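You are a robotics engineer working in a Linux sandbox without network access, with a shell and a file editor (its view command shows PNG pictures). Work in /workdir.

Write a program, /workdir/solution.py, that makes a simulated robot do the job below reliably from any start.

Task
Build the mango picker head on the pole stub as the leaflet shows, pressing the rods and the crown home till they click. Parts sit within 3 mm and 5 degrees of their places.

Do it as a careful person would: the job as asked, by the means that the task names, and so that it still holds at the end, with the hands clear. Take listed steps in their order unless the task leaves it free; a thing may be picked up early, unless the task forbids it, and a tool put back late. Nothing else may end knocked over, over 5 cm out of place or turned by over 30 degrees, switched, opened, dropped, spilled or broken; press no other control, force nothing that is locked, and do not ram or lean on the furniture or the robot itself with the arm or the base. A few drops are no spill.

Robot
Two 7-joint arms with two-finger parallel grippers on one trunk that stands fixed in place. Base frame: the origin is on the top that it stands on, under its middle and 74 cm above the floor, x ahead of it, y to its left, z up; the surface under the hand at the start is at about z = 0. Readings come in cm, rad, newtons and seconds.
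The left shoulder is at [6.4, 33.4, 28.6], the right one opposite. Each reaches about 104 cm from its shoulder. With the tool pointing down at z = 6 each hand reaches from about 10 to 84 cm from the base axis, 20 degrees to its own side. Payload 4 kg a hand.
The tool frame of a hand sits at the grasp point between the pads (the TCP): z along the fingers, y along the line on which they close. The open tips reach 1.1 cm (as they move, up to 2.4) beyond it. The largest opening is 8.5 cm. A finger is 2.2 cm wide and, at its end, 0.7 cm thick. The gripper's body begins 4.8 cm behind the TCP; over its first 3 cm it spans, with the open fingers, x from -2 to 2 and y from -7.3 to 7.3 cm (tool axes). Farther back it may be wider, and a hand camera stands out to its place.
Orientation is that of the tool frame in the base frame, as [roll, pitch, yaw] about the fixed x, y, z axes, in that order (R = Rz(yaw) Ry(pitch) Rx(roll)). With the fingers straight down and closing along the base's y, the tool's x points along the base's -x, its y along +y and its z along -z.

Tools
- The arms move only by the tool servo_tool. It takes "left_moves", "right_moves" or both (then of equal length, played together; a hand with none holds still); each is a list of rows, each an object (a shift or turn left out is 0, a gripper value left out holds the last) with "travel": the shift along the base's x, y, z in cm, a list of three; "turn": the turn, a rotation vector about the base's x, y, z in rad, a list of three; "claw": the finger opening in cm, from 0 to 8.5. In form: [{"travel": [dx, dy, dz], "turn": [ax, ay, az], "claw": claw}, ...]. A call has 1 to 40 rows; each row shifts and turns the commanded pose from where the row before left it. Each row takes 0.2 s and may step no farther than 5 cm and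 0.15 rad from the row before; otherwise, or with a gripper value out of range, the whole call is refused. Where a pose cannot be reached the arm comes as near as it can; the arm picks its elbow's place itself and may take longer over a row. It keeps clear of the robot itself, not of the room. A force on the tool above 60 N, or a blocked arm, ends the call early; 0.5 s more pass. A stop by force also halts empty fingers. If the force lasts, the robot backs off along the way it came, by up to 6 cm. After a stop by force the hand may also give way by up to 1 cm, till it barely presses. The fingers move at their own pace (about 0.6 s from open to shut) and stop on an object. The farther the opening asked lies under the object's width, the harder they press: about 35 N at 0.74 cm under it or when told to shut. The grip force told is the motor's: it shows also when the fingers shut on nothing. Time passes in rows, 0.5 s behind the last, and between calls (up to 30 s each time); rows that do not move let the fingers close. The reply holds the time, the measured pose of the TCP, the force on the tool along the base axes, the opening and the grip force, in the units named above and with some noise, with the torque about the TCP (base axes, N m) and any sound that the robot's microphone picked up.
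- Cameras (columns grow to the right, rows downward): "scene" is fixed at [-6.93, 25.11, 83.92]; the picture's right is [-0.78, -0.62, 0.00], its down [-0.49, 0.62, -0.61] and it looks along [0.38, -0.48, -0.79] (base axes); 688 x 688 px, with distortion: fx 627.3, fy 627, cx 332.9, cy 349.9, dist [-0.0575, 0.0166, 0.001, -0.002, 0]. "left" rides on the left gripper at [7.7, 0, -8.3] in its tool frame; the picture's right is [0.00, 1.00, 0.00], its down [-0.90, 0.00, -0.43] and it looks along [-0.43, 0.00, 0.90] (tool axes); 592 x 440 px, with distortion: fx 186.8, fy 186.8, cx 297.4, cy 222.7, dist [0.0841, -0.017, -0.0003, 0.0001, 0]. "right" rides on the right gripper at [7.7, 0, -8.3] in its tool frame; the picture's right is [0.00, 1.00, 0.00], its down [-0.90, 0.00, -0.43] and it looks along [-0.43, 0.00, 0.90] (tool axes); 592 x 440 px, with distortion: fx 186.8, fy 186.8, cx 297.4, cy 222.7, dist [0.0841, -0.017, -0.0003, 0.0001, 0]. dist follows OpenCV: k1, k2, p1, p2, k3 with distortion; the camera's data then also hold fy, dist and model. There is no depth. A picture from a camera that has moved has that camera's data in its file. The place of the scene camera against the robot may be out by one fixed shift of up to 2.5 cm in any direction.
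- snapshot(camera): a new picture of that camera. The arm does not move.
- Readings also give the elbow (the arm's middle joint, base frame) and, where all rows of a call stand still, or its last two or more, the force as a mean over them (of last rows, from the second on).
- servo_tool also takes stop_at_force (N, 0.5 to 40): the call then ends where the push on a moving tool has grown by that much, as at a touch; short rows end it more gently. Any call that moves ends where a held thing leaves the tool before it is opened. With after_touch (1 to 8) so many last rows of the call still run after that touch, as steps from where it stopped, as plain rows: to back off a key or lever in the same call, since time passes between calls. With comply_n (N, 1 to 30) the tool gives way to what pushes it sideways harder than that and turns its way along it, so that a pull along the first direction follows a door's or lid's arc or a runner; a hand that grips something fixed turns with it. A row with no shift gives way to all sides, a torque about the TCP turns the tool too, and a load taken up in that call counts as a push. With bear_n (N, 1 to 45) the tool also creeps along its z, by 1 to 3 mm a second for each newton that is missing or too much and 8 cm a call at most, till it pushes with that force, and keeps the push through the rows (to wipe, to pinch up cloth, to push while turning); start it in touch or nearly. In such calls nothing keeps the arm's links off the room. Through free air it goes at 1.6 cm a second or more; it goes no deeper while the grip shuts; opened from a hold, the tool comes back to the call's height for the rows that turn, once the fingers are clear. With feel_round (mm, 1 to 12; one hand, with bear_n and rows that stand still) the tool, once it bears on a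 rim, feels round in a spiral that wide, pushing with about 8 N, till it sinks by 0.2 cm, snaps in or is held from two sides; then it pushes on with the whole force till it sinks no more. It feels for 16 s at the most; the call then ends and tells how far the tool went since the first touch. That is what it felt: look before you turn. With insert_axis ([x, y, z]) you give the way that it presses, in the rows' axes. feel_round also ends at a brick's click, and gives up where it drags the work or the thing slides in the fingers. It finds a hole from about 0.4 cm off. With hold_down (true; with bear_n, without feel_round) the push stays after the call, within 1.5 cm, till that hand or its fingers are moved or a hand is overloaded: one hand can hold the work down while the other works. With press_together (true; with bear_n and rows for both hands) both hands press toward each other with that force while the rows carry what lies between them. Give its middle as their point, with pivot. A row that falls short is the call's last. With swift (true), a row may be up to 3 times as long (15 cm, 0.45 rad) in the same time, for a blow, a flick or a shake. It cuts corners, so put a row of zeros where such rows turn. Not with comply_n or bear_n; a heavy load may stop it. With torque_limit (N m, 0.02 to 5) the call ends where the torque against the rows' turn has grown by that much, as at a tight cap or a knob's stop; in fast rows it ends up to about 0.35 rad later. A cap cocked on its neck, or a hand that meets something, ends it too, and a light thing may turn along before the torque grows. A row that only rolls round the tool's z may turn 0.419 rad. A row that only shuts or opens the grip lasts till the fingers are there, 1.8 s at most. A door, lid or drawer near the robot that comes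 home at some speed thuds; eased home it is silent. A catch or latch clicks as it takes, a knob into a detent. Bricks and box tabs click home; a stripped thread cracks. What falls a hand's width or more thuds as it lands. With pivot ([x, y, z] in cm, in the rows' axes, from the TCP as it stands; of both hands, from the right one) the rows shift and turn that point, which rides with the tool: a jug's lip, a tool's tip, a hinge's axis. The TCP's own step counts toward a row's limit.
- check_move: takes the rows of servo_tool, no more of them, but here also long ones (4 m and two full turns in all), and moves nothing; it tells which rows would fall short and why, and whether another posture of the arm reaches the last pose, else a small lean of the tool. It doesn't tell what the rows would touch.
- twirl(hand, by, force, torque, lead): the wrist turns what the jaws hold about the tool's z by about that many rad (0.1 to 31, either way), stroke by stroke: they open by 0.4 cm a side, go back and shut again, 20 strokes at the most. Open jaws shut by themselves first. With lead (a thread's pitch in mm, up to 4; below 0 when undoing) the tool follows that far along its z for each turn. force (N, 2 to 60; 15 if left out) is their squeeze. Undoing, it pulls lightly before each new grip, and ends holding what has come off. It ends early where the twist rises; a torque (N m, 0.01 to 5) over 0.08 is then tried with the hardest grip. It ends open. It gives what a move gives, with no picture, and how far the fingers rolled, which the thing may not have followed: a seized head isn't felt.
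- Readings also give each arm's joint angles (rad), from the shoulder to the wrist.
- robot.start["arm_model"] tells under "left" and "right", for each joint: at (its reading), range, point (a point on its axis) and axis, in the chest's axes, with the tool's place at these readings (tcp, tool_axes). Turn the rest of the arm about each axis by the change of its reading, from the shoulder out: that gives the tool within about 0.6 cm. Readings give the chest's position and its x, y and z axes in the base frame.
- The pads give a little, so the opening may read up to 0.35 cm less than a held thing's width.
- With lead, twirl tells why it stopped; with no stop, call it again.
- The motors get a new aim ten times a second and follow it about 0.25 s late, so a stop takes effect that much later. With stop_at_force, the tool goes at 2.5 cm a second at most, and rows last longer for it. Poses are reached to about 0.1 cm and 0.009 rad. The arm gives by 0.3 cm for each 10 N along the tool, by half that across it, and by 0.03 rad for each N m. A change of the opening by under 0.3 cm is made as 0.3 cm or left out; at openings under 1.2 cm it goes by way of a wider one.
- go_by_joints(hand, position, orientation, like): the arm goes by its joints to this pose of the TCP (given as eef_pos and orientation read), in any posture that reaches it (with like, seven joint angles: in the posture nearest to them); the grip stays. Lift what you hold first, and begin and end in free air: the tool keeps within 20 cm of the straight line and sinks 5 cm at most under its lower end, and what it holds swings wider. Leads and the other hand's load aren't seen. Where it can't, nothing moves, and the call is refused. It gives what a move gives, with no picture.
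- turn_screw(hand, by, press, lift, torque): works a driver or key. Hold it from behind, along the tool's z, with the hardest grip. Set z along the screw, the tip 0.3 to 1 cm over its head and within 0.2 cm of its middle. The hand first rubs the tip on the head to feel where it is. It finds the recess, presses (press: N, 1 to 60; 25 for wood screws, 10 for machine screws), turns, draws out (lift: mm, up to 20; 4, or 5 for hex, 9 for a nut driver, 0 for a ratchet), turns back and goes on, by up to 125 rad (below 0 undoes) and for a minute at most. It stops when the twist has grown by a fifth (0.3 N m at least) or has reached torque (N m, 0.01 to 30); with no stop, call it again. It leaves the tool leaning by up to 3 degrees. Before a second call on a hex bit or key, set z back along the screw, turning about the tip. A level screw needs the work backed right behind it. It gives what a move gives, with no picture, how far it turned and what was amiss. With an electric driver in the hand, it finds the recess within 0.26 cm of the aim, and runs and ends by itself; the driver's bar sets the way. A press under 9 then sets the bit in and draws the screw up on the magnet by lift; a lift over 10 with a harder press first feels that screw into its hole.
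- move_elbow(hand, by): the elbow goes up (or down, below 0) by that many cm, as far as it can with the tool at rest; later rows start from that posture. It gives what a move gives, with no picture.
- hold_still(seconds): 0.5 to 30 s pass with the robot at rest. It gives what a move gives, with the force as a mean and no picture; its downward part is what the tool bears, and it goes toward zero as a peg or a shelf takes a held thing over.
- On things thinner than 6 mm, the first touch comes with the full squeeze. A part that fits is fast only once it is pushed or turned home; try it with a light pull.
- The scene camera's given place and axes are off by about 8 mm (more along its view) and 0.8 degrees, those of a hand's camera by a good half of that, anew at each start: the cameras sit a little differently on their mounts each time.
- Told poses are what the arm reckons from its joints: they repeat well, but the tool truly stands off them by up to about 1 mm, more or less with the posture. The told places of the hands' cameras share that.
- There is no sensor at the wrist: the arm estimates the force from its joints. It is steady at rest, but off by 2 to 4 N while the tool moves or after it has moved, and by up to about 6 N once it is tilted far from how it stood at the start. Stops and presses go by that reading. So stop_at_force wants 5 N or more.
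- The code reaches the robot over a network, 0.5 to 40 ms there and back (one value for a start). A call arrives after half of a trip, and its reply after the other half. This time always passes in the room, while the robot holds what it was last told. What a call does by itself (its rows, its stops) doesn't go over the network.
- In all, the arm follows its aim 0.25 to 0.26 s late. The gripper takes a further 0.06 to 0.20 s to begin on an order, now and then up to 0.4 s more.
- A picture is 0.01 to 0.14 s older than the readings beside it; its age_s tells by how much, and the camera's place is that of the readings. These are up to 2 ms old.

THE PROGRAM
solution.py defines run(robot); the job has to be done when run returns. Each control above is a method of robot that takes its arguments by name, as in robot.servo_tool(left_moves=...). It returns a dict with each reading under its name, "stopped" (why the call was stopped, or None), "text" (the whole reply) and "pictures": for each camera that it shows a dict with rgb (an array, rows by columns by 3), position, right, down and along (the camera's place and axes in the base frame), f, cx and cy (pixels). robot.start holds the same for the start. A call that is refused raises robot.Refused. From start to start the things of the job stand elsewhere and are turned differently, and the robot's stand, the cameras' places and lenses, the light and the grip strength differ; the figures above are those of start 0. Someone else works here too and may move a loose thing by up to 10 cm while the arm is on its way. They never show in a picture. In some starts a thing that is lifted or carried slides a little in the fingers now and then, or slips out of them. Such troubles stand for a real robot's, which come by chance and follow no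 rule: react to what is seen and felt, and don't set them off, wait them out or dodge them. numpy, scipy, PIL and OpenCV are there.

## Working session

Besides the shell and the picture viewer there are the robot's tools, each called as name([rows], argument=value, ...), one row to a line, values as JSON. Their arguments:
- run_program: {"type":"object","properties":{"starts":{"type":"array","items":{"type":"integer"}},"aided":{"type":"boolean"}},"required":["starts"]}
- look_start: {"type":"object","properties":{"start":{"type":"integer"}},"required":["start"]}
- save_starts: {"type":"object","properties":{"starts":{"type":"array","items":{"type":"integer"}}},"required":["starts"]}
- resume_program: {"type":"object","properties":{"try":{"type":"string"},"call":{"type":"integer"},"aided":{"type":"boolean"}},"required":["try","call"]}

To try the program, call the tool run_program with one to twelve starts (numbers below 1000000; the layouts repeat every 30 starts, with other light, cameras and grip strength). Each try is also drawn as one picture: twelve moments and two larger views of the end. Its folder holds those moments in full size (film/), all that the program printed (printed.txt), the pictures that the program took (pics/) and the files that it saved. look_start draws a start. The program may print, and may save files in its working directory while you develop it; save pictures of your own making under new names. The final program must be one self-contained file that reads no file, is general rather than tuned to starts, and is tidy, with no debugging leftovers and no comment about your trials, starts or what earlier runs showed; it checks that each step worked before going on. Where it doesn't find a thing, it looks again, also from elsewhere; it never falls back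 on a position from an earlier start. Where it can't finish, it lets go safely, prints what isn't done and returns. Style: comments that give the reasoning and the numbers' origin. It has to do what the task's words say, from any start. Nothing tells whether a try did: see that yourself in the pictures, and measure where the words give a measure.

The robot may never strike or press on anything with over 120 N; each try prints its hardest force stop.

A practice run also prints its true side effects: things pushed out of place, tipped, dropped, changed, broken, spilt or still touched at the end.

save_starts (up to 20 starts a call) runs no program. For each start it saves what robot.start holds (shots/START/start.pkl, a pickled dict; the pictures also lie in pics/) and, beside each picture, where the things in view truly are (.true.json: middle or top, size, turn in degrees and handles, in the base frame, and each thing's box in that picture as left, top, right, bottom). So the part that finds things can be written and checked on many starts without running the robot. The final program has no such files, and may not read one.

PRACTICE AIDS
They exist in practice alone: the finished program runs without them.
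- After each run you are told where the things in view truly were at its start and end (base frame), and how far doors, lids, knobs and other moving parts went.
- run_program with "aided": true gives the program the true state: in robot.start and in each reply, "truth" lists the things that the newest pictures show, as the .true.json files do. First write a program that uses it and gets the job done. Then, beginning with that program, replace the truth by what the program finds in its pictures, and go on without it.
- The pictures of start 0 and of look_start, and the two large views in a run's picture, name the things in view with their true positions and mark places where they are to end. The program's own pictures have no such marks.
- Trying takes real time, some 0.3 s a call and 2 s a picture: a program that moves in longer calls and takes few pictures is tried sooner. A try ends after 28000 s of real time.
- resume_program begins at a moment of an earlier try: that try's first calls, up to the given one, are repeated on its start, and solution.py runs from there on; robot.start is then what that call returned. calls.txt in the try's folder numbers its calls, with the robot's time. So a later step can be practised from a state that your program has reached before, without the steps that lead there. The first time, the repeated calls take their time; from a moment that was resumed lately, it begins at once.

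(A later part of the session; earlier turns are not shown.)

```bash
cd /workdir/dev; sed -n 1,345p p4_task.py
```

```text
# -------------------------------------------------------------------- task

@dataclass
class Hold:
    """How a part is taken and set in."""

    spot: tuple  # the point of the part that the pads take, 1 cm behind their tips
    width: float  # of the part there
    ajar: float  # the opening on the way to it
    shut: float  # the opening asked in the grip
    pitches: tuple  # leans of the hand against the part, to reach farther or to keep clear of things
    slack: tuple  # spreads of the part's shift and turn in the fingers, in tool axes
    depth: float  # how far it goes in from the first touch
    touch: float  # the force that tells a rim from the friction of going in
    push: float  # the most that it is pressed with in the grip
    sag: float = 0  # how much lower it hangs if it swings round in the fingers


CLICK_FORCE = 36  # push fits take up to 30 N, and the reading may be 4 N off
PITCHES = (0, -0.2, 0.2, -0.35, 0.35, -0.55, 0.55, -0.75, 0.75)
HOLDS = {
    HUB: Hold((0, 0, 5.55), PEG_WIDTH, 3.4, 0, PITCHES, (0.3, 0.15, 0.3, 0.01, 0.08, 0.05),
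              SPIGOT_TOP - POLE_TOP, 9, 12),
    # The foam gives about 18 N for each cm that it is squeezed.
    CUSHION: Hold((0, 0, 2.3), CUSHION_WIDTH, 7.6, 4.7, (*PITCHES, -1.0), (0.3, 0.15, 0.3, 0, 0, 0),
                  PEG_TOP - DISC_TOP, 14, 16),
    ROD: Hold((0, 0, 9.0), ROD_WIDTH, 2.4, 0, (*PITCHES, 1.0, 1.25, 1.5, -1.0, -1.25, -1.5),
              (0.15, 0.15, 0.3, 0.004, 0.03, 0), SOCKET_TOP - DISC_TOP, 9, CLICK_FORCE),
    # The ring is wider than the jaws, so one finger is taken, with the camera over the crown's middle.
    CROWN: Hold((4.7, 0, 3.3), 0.75, 2.4, 0, (*PITCHES[:6], -0.75), (0.3, 0.15, 0.3, 0.02, 0.08, 0.03),
                CROWN_DEPTH, 9, 8, sag=7.5),
}
# A part that has fallen upside down is taken with the hand leaning as far as the table lets it.
UNDERSIDES = {HUB: replace(HOLDS[HUB], spot=(0, 0, 1), width=3.6, ajar=5.4, pitches=(0.9, -1.1)),
              CUSHION: replace(HOLDS[CUSHION], spot=(0, 0, 0.8), pitches=(0.85, -1.05))}
STEPS = [(HUB, Z * POLE_TOP), (CUSHION, Z * DISC_TOP), *((ROD, foot) for foot in ring(PITCH_RADIUS, 6, DISC_TOP)),
         (CROWN, Z * (DISC_TOP + ROD_LENGTH - CROWN_DEPTH))]  # each part and its foot's place on the stub or the hub
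GIVE = 0.03  # cm that the arm gives for each N along the tool
LOOKOUT = 32  # at this height the fingers pass over the leaflet and over the finished head
QUARTERS = grid((25, 60), (-22, 22), (0,))  # 25 cm round these covers all that the arms reach
TRIES = 6


def turns(part):
    """The turns of a part about its axis that leave it as it is; every 15 degrees for a round one."""
    return [upright((0, 0, 0), yaw) for yaw in np.arange(0, 2 * PI - 1e-6, part.period or PI / 12)]


def lies_flat(thing):
    return thing.part is ROD and thing.pose.lean > 1.35


def upset(thing):
    return thing.part in UNDERSIDES and thing.pose.lean > 1.8


def hold_of(thing):
    return (UNDERSIDES if upset(thing) else HOLDS)[thing.part]


def grips(thing, pitch):
    """The tool's poses, in the thing's frame, for taking it."""
    hold, R = hold_of(thing), rot(X * PI * upset(thing)) @ down(0, pitch)
    grip = Pose(hold.spot - R[:, 2] * (tip_reach(hold.width) - 1), R)
    if lies_flat(thing):  # its x points down; the pads, 2.2 wide, get only 0.3 under its middle
        grip = upright(-X * (abs(np.sin(pitch)) + 1.1 * np.cos(pitch) - 0.3), PI * (pitch < 0)) @ grip
        return [grip, grip.shifted(-2 * Z)]
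    return [turn @ grip for turn in turns(CROWN if thing.part is CROWN else ROD)]


def backed(part, tool):
    """The pose from which the tool goes straight in for a grip: the tips are 2.5 cm short of the part's top."""
    return tool.shifted(-tool.axis * (part.height - HOLDS[part].spot[2] + 3.5 + 4 * norm(tool.axis[:2])))


def apart(a, b):
    """The distance and the angle between two poses."""
    return norm(a.p - b.p), norm(rotvec(a.R @ b.R.T))


class Job:
    def __init__(self, robot):
        self.arms = [Arm(robot, "right"), Arm(robot, "left")]
        self.arm = None  # the arm at work; the other is parked
        self.scene = []  # all that stands on the table, as last seen
        self.stock = {}  # the rods that stand in the block, each with its hole
        self.stubs = {}  # the stub's pose as each arm reckons it; they differ by a mm or two
        self.head = None  # the hub on the stub, with all that has been set in
        self.work = None  # the thing that the step at hand is about
        self.held = None  # its pose in the tool frame while it is in the fingers
        self.homes = {}  # for each part, where it was last taken from its stand, and the tool's pose then
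        self.goal = None  # of the last way travelled
        self.shunned = []  # goals after which this step went wrong

    # -- what stands where

    def first(self, part):
        return next((thing for thing in self.scene if thing.part is part), None)

    def things(self, *but):
        return [thing for thing in self.scene if thing not in but]

    def note(self, thing, pose):
        """Keeps a new pose, turned as like the last as the symmetry allows; a leaning round thing has its x downhill."""
        part = thing.part
        turn = (pose.inv() @ thing.pose).yaw if thing.pose else 0
        if part.period:
            turn -= wrap(turn, part.period)
        elif norm(pose.axis[:2]) > 0.1:
            turn = np.arctan2(-pose.R[2, 1], -pose.R[2, 0])
        thing.pose = pose @ upright((0, 0, 0), turn)
        if thing not in self.scene:
            self.scene.insert(0, thing)
        if part is BLOCK:
            for rod, hole in self.stock.items():
                rod.pose = thing.pose @ Pose(hole)

    def seat(self, place):
        """The pose where a part is to end; place is its foot on the hub, or on the stub for the hub itself."""
        return (self.head.pose if self.head else self.stubs[self.arm]) @ Pose(place)

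    def clicks(self):
        return sum(arm.clicks for arm in self.arms)

    # -- moving

    def room(self, arm, tool, opening, things, load=None):
        """The least gap to the robot itself, and the gaps to the table and the things."""
        hand = placed(tool, hand_balls(opening))
        if load is not None:
            hand = np.r_[hand, load]
        body = np.r_[hand, arm.links(tool)]
        other = self.arms[1 - self.arms.index(arm)]
        own = min(gap(hand, arm.column), gap(body, np.r_[MAST, other.column, other.parked]))
        heights = [body[:, 2]] + [thing.distance(body[:, :3]) for thing in things]
        return own, (np.array(heights) - body[:, 3]).min(1)

    def effort(self, arm, tool, opening, things, rise=0.0):
        """How awkward a pose is, also when raised: 0 is easy, infinite is out of reach or too tight."""
        strain = max(arm.strain(tool), arm.strain(tool.shifted(Z * rise)))
        outward = arm.sign * (tool.p - HAND * tool.axis)[1] - max(arm.sign * tool.p[1], abs(arm.shoulder[1]))
        if strain >= 1 or outward > 8:  # beside the robot there may be a wall
            return np.inf
        own, gaps = self.room(arm, tool, opening, things)
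        if own < 0 or gaps.min() < 0.05:
            return np.inf
        shunned = sum(distance < 12 and angle < 0.3 for distance, angle in (apart(tool, old) for old in self.shunned))
        return (4 * strain ** 2 + 2 * np.exp(-own / 2) + 3 * np.exp(-gaps / 0.7).sum() + shunned
                + 0.1 * apart(tool, arm.pose)[1])

    def easiest(self, arm, tools, opening, things, rise=0.0):
        """The effort and the index of the easiest of the tool's poses."""
        efforts = [self.effort(arm, tool, opening, things, rise) for tool in tools]
        return min(efforts), int(np.argmin(efforts))

    def use(self, arm):
        """Parks the arm at work, high up, and brings this one down over the table."""
        if arm is not self.arm:
            if self.arm:
                self.travel(self.arm.ready)
                self.arm.jump(self.arm.park)
            self.arm = arm
        if norm(arm.pose.p - arm.park.p) < 5:
            arm.jump(arm.ready)

    def load(self, tool):
        """The held thing as balls, with those where it would hang if it swung round."""
        if not self.held:
            return None
        carried = placed(tool @ self.held, self.work.part.balls)
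        hanging = carried.copy()
        hanging[:, 2] = np.maximum(carried[:, 2] - HOLDS[self.work.part].sag, np.minimum(carried[:, 2], 3.1))
        return np.r_[carried, hanging, (carried + hanging) / 2]

    def way_to(self, goal):
        """Up, over and down to the goal, 2 cm clear of everything; a load is carried no higher than that needs."""
        arm = self.arm
        stations = arm.arc(goal)
        floor = min(arm.pose.p[2], goal.p[2])
        if not self.held:
            floor = max(floor, 17)  # an empty hand passes over any loose part, wherever that has been put

        def lowest(pose):
            for z in np.arange(floor, 46, 1.5):
                tool = pose.shifted(Z * (z - pose.p[2]))
                own, gaps = self.room(arm, tool, arm.opening, self.scene, self.load(tool))
                if own > 0 and gaps.min() > 2:
                    return z
            raise Cramped("there is no free way for the arm")

        need = np.array([arm.pose.p[2], *map(lowest, stations), goal.p[2]])
        need[1:-1] = np.maximum(need[1:-1], np.maximum(np.r_[0, need[1:-2]], np.r_[need[2:-1], 0]))
        heights = np.minimum(np.maximum.accumulate(need), np.maximum.accumulate(need[::-1])[::-1])[1:-1]
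        return [*(pose.shifted(Z * (z - pose.p[2])) for pose, z in zip(stations, heights)), goal]

    def travel(self, goal):
        """Goes to the goal. The arm picks its elbow's place itself, and may have to be brought back into shape."""
        arm, self.goal = self.arm, goal
        for remedy in (arm.lift_elbow, arm.lift_elbow, arm.unwind, None):
            try:
                return arm.follow(*self.way_to(goal), step=2.6 if self.held else 4)
            except Cramped:
                if not remedy:
                    raise
                remedy()

    def stand_over(self, point, opening, yaws):
        """Brings the empty hand to the point, fingers down, at the easiest yaw; the other hand if need be."""
        tools = [Pose(point, down(yaw)) for yaw in yaws]
        for arm in sorted(self.arms, key=lambda arm: arm is not self.arm):
            effort, best = self.easiest(arm, tools, opening, self.scene, 5)
            if effort < np.inf:
                self.use(arm)
                arm.claw(opening)
                return self.travel(tools[best])
        raise Trouble("no hand gets over the head")

    def circle(self, spot, radius, heights, pitches=(0, 0, 0, 0)):
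        """Takes the camera round a spot at about that radius, and yields a view from each side that it reaches."""
        arm = self.arm
        x, y, _ = spot - arm.shoulder
        for roll, height, pitch in zip((-2.1, -0.7, 0.7, 2.1), heights, pitches):
            out = 7.7 + 8 * pitch - radius  # the camera sits 7.7 beside the TCP and 8.3 behind it
            tools = [Pose(spot * (1, 1, 0) + out * heading(yaw) + height * Z, down(yaw, pitch))
                     for yaw in np.arctan2(y, x) + PI - arm.sign * roll + np.array([0, -0.3, 0.3])]
            effort, best = self.easiest(arm, tools, arm.opening, self.scene)
            if effort < np.inf:
                self.travel(tools[best])
                yield arm.look()

    # -- finding

    def survey(self):
        """Finds everything from above, and calibrates each hand camera on the stub."""
        for arm in self.arms:
            arm.rise_to(38)
        for arm in self.arms:
            arm.jump(arm.park)
        right, left = self.arms
        self.use(right)
        views = [right.look()]
        self.travel(Pose((36, 4, 40), down(PI / 2)))
        views.append(right.look())
        self.discover(STUB, views)
        leaflet = find(LEAFLET, views, (45, 0), 50, self.scene)
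        if leaflet:
            self.note(Thing(LEAFLET, None), leaflet)
        self.calibrate(right)
        self.use(left)
        views.append(left.look())
        self.calibrate(left)
        block = self.discover(BLOCK, views)
        self.stock = {Thing(ROD, block.pose @ Pose(hole)): hole for hole in BLOCK_HOLES}
        self.scene += self.stock
        for part in (HUB, CROWN, CUSHION):
            self.discover(part, views)

    def discover(self, part, views):
        """Finds a part anywhere on the table: in these views, or else by looking closer."""
        thing, pose = Thing(part, None), find(part, views, (45, 0), 50, self.scene)
        if pose:
            self.note(thing, pose)
        else:
            self.search(thing)
        return thing

    def search(self, thing):
        """Looks for a thing round where it was last, and then in each quarter of the table."""
        part, hints = thing.part, [thing.pose] if thing.pose else []
        last = thing.middle if thing.pose else np.array([40.0, 0, 0])
        self.arm.rise_to(LOOKOUT)
        for spot in [last, *sorted(QUARTERS, key=lambda quarter: norm(quarter - last))]:
            centre = np.clip(spot, (28, -25, LOOKOUT), (50, 25, LOOKOUT))  # where the wrist can roll all the way round
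            self.use(min(self.arms, key=lambda arm: norm(centre - arm.shoulder) - 25 * (arm is self.arm)))
            views = list(self.circle(centre, 12, [LOOKOUT] * 4))
            if not views:
                continue
            self.refresh(views, thing)
            others = self.things(thing, *(self.stock if part is BLOCK else ()))
            if part in HOLDS:
                decoys = [make_stand(), *(other for other in others if other.part is LEAFLET)]  # it shows the parts
                for view, decoy in itertools.product(views, decoys):
                    view.ignore(decoy)
                pose = find_fallen(part, views, spot, 25, others + decoys[:1], hints)
            else:
                pose = find(part, views, spot, 25, others)
            if pose:
                if thing in self.stock and norm(pose.p - thing.pose.p) > 1:
                    del self.stock[thing]
                return self.note(thing, pose)
        raise Trouble(f"the {part.name} is nowhere to be seen")

    def calibrate(self, arm):
        """Views of the stub from four sides and two heights give the camera's mount to about 0.5 mm."""
        self.use(arm)
        stub = self.first(STUB)
        others = self.things(stub)
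        for lift in (0, 3):
            matches, arm.camera.mount = [], np.zeros(6)
            for view in self.circle(stub.pose.p, 4.7, np.array([25, 16, 23, 16]) + lift, (0, 0.25, 0.25, 0)):
                pose, quality = fit(stub, [view], (1, 1, 0.6, 0.01, 0.01, 0.05), (11, *WIDE), others)
                if quality < 0.5:
                    pose = find(STUB, [view], stub.pose.p, 4, others, spread=(1, 1, 0.6, 0.01, 0.01, 0.2))
                if pose:
                    matches.append(Match(view, Thing(STUB, pose), 1.5, others))
                    pose, quality = calibrate(arm.camera, matches, stub.pose, others)
                    self.note(stub, pose)
            if len(matches) >= 3 and quality > 0.35:
                self.stubs[arm] = stub.pose
                return
        raise Trouble(f"the {arm.side} camera could not be calibrated on the stub")

    def track(self, thing, views, doubt=0.5):
        """Measures a loose thing near where it was last seen, and tells whether it is there.

        Someone may have moved it by 10 cm: with less than doubt of its outline in place it is looked for that far.
        """
        others = self.things(thing)
        if thing in self.stock:  # the holes leave a rod room to lean by 3 degrees
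            pose, quality = fit(thing, views, (0.05, 0.05, 0, 0.02, 0.02, 0), WIDE[2:], others, pivot=thing.pose.p)
        else:
            pose, quality = fit(thing, views, ON_TABLE, WIDE, others)
        if quality < doubt and thing.part is not ROD and thing.pose.lean < 0.01 and abs(thing.pose.p[2]) < 0.01:
            pose = find(thing.part, views, thing.pose.p, 13, [other for other in others if other.part is not ROD])
        elif quality < SURE:
            pose = None
        if pose:
            self.note(thing, pose)
        return bool(pose)

    def refresh(self, views, but):
        """Follows the other loose things that these views show well."""
        for thing in self.things(but):
            if thing.part in (HUB, CUSHION, CROWN, BLOCK) and norm(thing.middle - views[0].tool.p) < 42:
                near = [view for view in views if Match(view, thing, 1.5, self.things(thing)).visible.mean() > 0.4]
                if near:
                    self.track(thing, near, SURE)

    # -- taking

    def free_way(self, arm, thing, tool):
        """Whether the hand can come down, and then go in along its fingers, for that grip."""
        start = backed(thing.part, tool)
```

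```bash
cd /workdir/dev; sed -n 345,700p p4_task.py
```

```text
        start = backed(thing.part, tool)
        way = [tool, Pose((tool.p + start.p) / 2, tool.R), *(start.shifted(Z * z) for z in range(0, 12, 2))]
        return all(self.effort(arm, pose, hold_of(thing).ajar, self.things(thing)) < np.inf for pose in way)

    def choose(self, thing, seat):
        """The arm and the grip with which both ends of the move are easiest."""
        part, hold, around = thing.part, hold_of(thing), self.things(thing)
        poses = part.either_way(thing.pose) if lies_flat(thing) else [thing.pose]
        least, best = np.inf, None
        for pitch, pose, arm in itertools.product(hold.pitches, poses, self.arms):
            extra = 5 * abs(pitch) + (arm is not self.arm)
            if extra >= least:
                continue
            choices = grips(thing, pitch)
            efforts = np.array([self.effort(arm, pose @ grip, hold.ajar, around, 13) for grip in choices]) + extra
            for k in np.argsort(efforts):
                if efforts[k] < least and self.free_way(arm, thing, pose @ choices[k]):
                    total = efforts[k]
                    if not upset(thing):
                        ends = [seat @ turn @ choices[k] for turn in turns(part)]
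                        total += self.easiest(arm, ends, hold.width + 1, around, hold.depth + 2 + hold.sag)[0]
                    if total < least:
                        least, best = total, (arm, choices[k], pose)
                    break
        if not best:
            self.scene.append(self.scene.pop(self.scene.index(thing)))  # other rods may be what is in the way
            raise Trouble(f"the {part.name} cannot be reached")
        arm, grip, thing.pose = best
        return arm, grip

    def approach(self, thing, seat):
        """Keeps the hand before the thing till two looks in a row show it at one place; returns the grip's pose."""
        planned = last = None
        for _ in range(10):
            if not planned:
                arm, grip = self.choose(thing, seat)
                planned, last = thing.pose @ grip, None
                self.use(arm)
                arm.claw(hold_of(thing).ajar)
                self.travel(backed(thing.part, planned))
            views = [arm.look()]
            self.refresh(views, thing)
            lost = next((sought for sought in [self.first(BLOCK)] * (thing in self.stock) + [thing]
                         if not self.track(sought, views)), None)
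            if lost:
                self.search(lost)
            tool = thing.pose @ grip
            distance, angle = apart(tool, planned)
            if lost or distance > 1.5 or angle > 0.3 or not self.free_way(arm, thing, tool):
                planned = None
                continue
            arm.follow(backed(thing.part, tool))
            if last and norm(tool.p - last.p) < 0.2:
                return tool
            last = tool
        raise Trouble(f"the {thing.part.name} does not keep still")

    def gripping(self):
        hold = hold_of(self.work)
        return hold.shut + 0.2 < self.arm.opening < hold.width + 0.3

    def take(self, thing, seat):
        """Picks the thing up, and lifts it free."""
        tool = self.approach(thing, seat)
        arm, part, hold = self.arm, thing.part, hold_of(thing)
        free = not arm.feel(tool.p + 0.3 * Z * lies_flat(thing) - arm.aim.p, force=8, step=0.3)
        if free and lies_flat(thing):  # the pads shut 1 mm over what the rod lies on
            arm.feel(-0.8 * Z, force=6, step=0.1)
            arm.rise(0.1)
        if free:
            arm.claw(hold.shut)
        if not (free and self.gripping()):
            arm.claw(hold.ajar)
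            arm.follow(backed(part, tool))
            raise Trouble(f"the fingers did not get hold of the {part.name}")
        if thing in self.stock or abs(thing.pose.p[2]) + thing.pose.lean < 0.02:
            self.homes[part] = upright(thing.pose.p, thing.pose.yaw), arm.pose
        if part is CUSHION:  # it is squashed along the line on which the fingers close
            x, y, _ = arm.pose.R[:, 1] @ thing.pose.R
            thing.pose = thing.pose @ upright((0, 0, 0), np.arctan2(-x, y))
        self.held = arm.pose.inv() @ thing.pose
        self.scene.remove(thing)
        self.stock.pop(thing, None)
        arm.rise(4.5 if part is ROD and thing.pose.lean < 0.2 else 2)
        for _ in range(12 if self.head else 0):  # from under the hub's disc there is no way up
            load = placed(self.head.pose.inv() @ arm.pose @ self.held, part.balls)
            if not np.any((load[:, 2] < DISC_TOP) & (norm(load[:, :2]) - load[:, 3] < HUB.radius + 0.3)):
                break
            arm.follow(arm.aim.shifted(unit((arm.pose.p - self.head.pose.p) * (1, 1, 0))))

    # -- setting in

    def measure_held(self, view):
        """Measures the thing in the fingers, where it may have slid, and tells whether it is found there."""
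        part = self.work.part
        thing = Thing(make_cushion(self.arm.opening) if part is CUSHION else part, view.tool @ self.held)
        pose, quality = fit(thing, [view], HOLDS[part].slack, WIDE, axes=view.tool.R, pivot=view.tool(Z))
        if quality >= SURE:
            self.held = view.tool.inv() @ pose
        return quality >= SURE

    def measure_head(self, view, *more):
        """The head in this arm's own reckoning; the hex leaves it 3 degrees of play either way."""
        if self.head:
            self.head.pose = upright(self.stubs[self.arm].p + POLE_TOP * Z, self.head.pose.yaw)
            pose, quality = fit(self.head, [view], (0.15, 0.15, 0.1, 0.004, 0.004, 0.04), WIDE[2:],
                                [*self.things(self.head), *more])
            if quality < SURE:
                raise Trouble("the hub is not where it was put")
            self.head.pose = pose

    def short(self, place):
        """How far the held thing still stands above its seat."""
        return (self.arm.pose @ self.held).p[2] - self.seat(place).p[2]

    def set_in(self, place):
        """Brings the held thing over its place, lines it up by eye and lowers it in."""
        arm, part, clicks = self.arm, self.work.part, self.clicks()
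        hold = HOLDS[part]

        def tool(turn, above):
            return (self.seat(place) @ turn @ self.held.inv()).shifted(Z * above)

        effort, best = self.easiest(arm, [tool(turn, 0) for turn in turns(part)], hold.width + 1, self.scene,
                                    hold.depth + 2 + hold.sag)
        if effort == np.inf:
            raise Trouble(f"the {part.name}'s place cannot be reached")
        turn = turns(part)[best]
        self.travel(tool(turn, hold.depth + 1.8 + hold.sag))
        for _ in range(5):
            view = arm.look()
            if not self.measure_held(view):
                raise Trouble(f"the {part.name} is not in the fingers as it was taken")
            self.measure_head(view, Thing(part, view.tool @ self.held))
            distance, angle = apart(tool(turn, hold.depth + 1.4), arm.pose)
            arm.follow(tool(turn, hold.depth + 1.4))
            if distance < 0.6 and angle < 0.04:
                break
        if arm.feel(-Z * (hold.depth + 1.2), hold.touch, step=0.1) and self.short(place) > hold.depth - 0.5:
            arm.play([{"travel": [0, 0, 0]}], bear_n=hold.touch + 3, feel_round=3, insert_axis=[0, 0, -1])
        # A rod may also seem to stand high because it has slid down in the fingers; then a short push clicks it.
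        entered = self.short(place) < hold.depth - 0.5
        if self.clicks() == clicks and (entered or part is ROD):
            self.press(max(self.short(place), 0) + 0.5 if entered else 0.3, hold.push)
        if self.clicks() == clicks and not entered:
            raise Trouble(f"the {part.name} does not go into its place")
        if part is CROWN:
            self.centre_head()
        self.let_go(self.seat(place).shifted(Z * max(self.short(place), 0)))

    def press(self, way, force):
        """Pushes down by up to way cm and force N, no farther than to a click, and eases off."""
        arm = self.arm
        clicks, bottom = arm.clicks, arm.pose.p[2] - way
        for _ in range(int((way + GIVE * force) / 0.2) + 3):
            if arm.clicks > clicks or arm.force[2] > force - 3 or arm.pose.p[2] < bottom:
                break
            if arm.move([arm.aim.shifted(-0.2 * Z)], 0.1):
                break
        arm.move([Pose(np.r_[arm.aim.p[:2], arm.pose.p[2]], arm.aim.R)], 0.5)

    def centre_head(self):
        """Turns the head, by the crown, to the middle of the play that the hex leaves it."""
        stub = self.stubs[self.arm]
        turn = Z * wrap(stub.yaw - self.head.pose.yaw, SIXTH)
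        self.arm.move([self.arm.aim.turned(turn, stub.p)], 0.1, stop_at_force=8)
        self.head.pose = self.head.pose.turned(turn, stub.p)

    def let_go(self, pose):
        """Opens the fingers and lifts them clear of the thing, which should now stand at that pose."""
        part, self.held = self.work.part, None
        self.note(self.work, pose)
        self.arm.claw(HOLDS[part].width + 1.2)
        self.arm.rise(part.height - HOLDS[part].spot[2] + 3.5)

    def in_place(self, thing, place):
        """Whether the thing has entered its place, so that a straight push would take it home."""
        offset = thing.pose.p - self.seat(place).p
        return norm(offset[:2]) < 0.7 and -0.5 < offset[2] < HOLDS[thing.part].depth - 0.5 and thing.pose.lean < 0.3

    def see_home(self, thing, place, clicks):
        """Checks by eye and ear that the thing is home, and presses it with the finger tips while it is not."""
        part = thing.part
        for presses in range(3):
            if presses:
                self.press_on(thing, place)
            view = self.arm.look()
            self.measure_head(view)
            pose, quality = fit(thing, [view], (0.1, 0.1, 0.3, 0.02, 0.02, 0.03), WIDE[2:], self.things(thing),
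                                pivot=thing.pose.p)
            if quality < SURE:
                raise Trouble(f"the {part.name} is not at its place")
            self.note(thing, pose)
            offset = pose.p - self.seat(place).p
            # One picture tells a height to 2 mm; after a click or a firm press it only has to bear that out.
            clicked = self.clicks() > clicks
            level = offset[2] < (0.45 if clicked or presses else 0.25) and norm(offset[:2]) < 0.3 and pose.lean < 0.07
            if level and (clicked or part in (HUB, CUSHION)):
                return
        raise Trouble(f"the {part.name} does not go home")

    def press_on(self, thing, place):
        """Presses a thing home with the shut finger tips, or the crown with the open ones on both sides of its ring."""
        part, seat = thing.part, self.seat(place)
        opening, top = (8.5, 1.8) if part is CROWN else (0, part.height)
        above = max(thing.pose.p[2] - seat.p[2], 0) + part.radius * np.sin(thing.pose.lean) + 0.8
        middle = seat.p if part is CROWN else thing.pose(Z * part.height)
        point = np.r_[middle[:2], seat.p[2] + part.height + above + tip_reach(opening)]
        self.stand_over(point, opening, seat.yaw + SIXTH * np.arange(6))  # between the crown's fingers
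        if top < part.height and self.arm.feel(-Z * (part.height - top), force=8, step=0.3):
            self.arm.follow(self.goal)
            raise Trouble("the fingers met something on the way down to the crown's ring")
        self.press(above + 0.4, CLICK_FORCE if part is CROWN else HOLDS[part].push)
        thing.pose = seat.shifted(Z * max(self.arm.pose.p[2] - tip_reach(opening) - top - seat.p[2], 0))
        self.arm.rise(part.height - top + 2.5)

    # -- putting mishaps right

    def lay_over(self):
        """Lays a thing that was taken upside down on its rim, on a free spot, so that it drops the right way up.

        Leaning the hand as far the other way turns it by 1.9 rad, past the dead point. Tells whether there was room.
        """
        arm, part, hold = self.arm, self.work.part, hold_of(self.work)
        pitch = np.arcsin(self.held.R[0, 2])
        hand = Pose(R=down(0, pitch - 1.9 * np.sign(pitch)))
        points = (hand @ self.held)(part.points)
        hand = hand.shifted(-np.r_[points.mean(0)[:2], points[:, 2].min() - 0.5])
        tools = [upright(spot, yaw) @ hand for spot in grid(range(21, 56, 4), range(-28, 29, 4), (0,))
                 if all(thing.distance(spot[None] + Z / 2)[0] > part.radius + 2 for thing in self.scene)
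                 for yaw in np.arange(12) * PI / 6]
        # It is then taken anew from its other side, with the hand leaning about as it did at first.
        efforts = [self.effort(arm, tool, hold.ajar, self.scene, 8)
                   + min(self.effort(arm, Pose(tool.p, down(hand_yaw(tool), pitch)), hold.ajar, self.scene, 13), 10)
                   for tool in tools]
        if min(efforts, default=np.inf) == np.inf:
            return False
        self.travel(tools[np.argmin(efforts)].shifted(2.5 * Z))
        arm.feel(-3.1 * Z, force=8, step=0.2)
        self.note(self.work, arm.pose @ self.held)
        self.held = None
        arm.claw(hold.ajar)
        arm.follow(arm.aim.shifted(-9 * arm.aim.axis), step=0.5)  # slowly, for its rim rides on the fingers
        return True

    def put_back(self):
        """Sets the held thing down where it was taken from."""
        if upset(self.work) and self.lay_over():
            return
        arm, part = self.arm, self.work.part
        hold, (home, taken_at) = HOLDS[part], self.homes[part]
        if hold.sag and not self.measure_held(arm.look()):
            # It hangs at some angle up to a quarter turn; set down as if halfway, it comes to stand from any of them.
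            self.held = self.held.turned(Y * 0.7, Z * (tip_reach(hold.width) - 1))
        tools = [home @ turn @ self.held.inv() for turn in turns(part)]
        effort, best = self.easiest(arm, tools, hold.width + 1, self.scene, hold.sag + 4)
        self.travel((tools[best] if effort < np.inf else taken_at).shifted(Z * (hold.sag + 4)))
        arm.feel(-Z * (hold.sag + 4.3), force=8, step=0.2)
        self.let_go(home)

    def recover(self, keep):
        """Frees the hand after a mishap and finds the thing anew; with keep, one still in the fingers stays there."""
        arm, hold = self.arm, hold_of(self.work)
        if self.held and self.gripping():
            arm.rise_to(arm.pose.p[2] + hold.depth + 1)
            if keep:
                return
            self.put_back()
        elif self.held:
            self.work.pose, self.held = arm.pose @ self.held, None
            arm.claw(hold.width + 1.2)
        self.search(self.work)

    def fit_part(self, part, place):
        """One step of the leaflet; after a mishap it is taken up again from where things are then."""
        clicks, pressed, kept = self.clicks(), False, False
        self.work, self.shunned = self.first(part), []
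        for tries in range(TRIES):
            try:
                if tries:
                    kept = not kept and bool(self.held) and self.gripping()
                    self.recover(keep=kept)
                # What is fast on the hub must not be pulled at, for the hub would come off with it.
                fast = part is CUSHION or self.clicks() > clicks
                if not self.held and self.in_place(self.work, place) and (fast or not pressed):
                    top = self.work.pose(Z * part.height)
                    self.stand_over(top + Z * (tip_reach(2) + 2.5), 2, SIXTH * np.arange(6))
                else:
                    if not self.held:
                        self.work = self.first(part)
                        self.take(self.work, self.seat(place))
                    if upset(self.work):
                        self.recover(keep=False)
                        self.take(self.work, self.seat(place))
                    self.set_in(place)
                pressed = True
                self.see_home(self.work, place, clicks)
                break
            except Trouble as trouble:
                print(f"Mishap with the {part.name}: {trouble}")
                self.shunned.append(self.goal)
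        else:
            raise Trouble(f"the {part.name} could not be fitted in {TRIES} tries")
        self.scene.remove(self.work)
        if self.head:
            self.head.part.add(part, place)
        else:
            self.head = Thing(make_hub(), self.seat(place))
            self.scene.append(self.head)

    def withdraw(self):
        """Puts down what is still held, and takes the hand up and away."""
        if self.held and self.gripping():
            self.put_back()
        if self.arm:
            self.held = None
            self.arm.rise_to(LOOKOUT)
            self.travel(self.arm.ready)


def run(robot):
    job, steps = Job(robot), list(STEPS)
    try:
        job.survey()
        while steps:
            job.fit_part(*steps[0])
            steps.pop(0)
        print("The picker head is built; the six rods and the crown clicked.")
    except Trouble as trouble:
        print(f"Stopped: {trouble}. Not fitted:", ", ".join(part.name for part, _ in steps))
    try:
        job.withdraw()
    except Trouble as trouble:
        print("The hand could not be taken away:", trouble)
```

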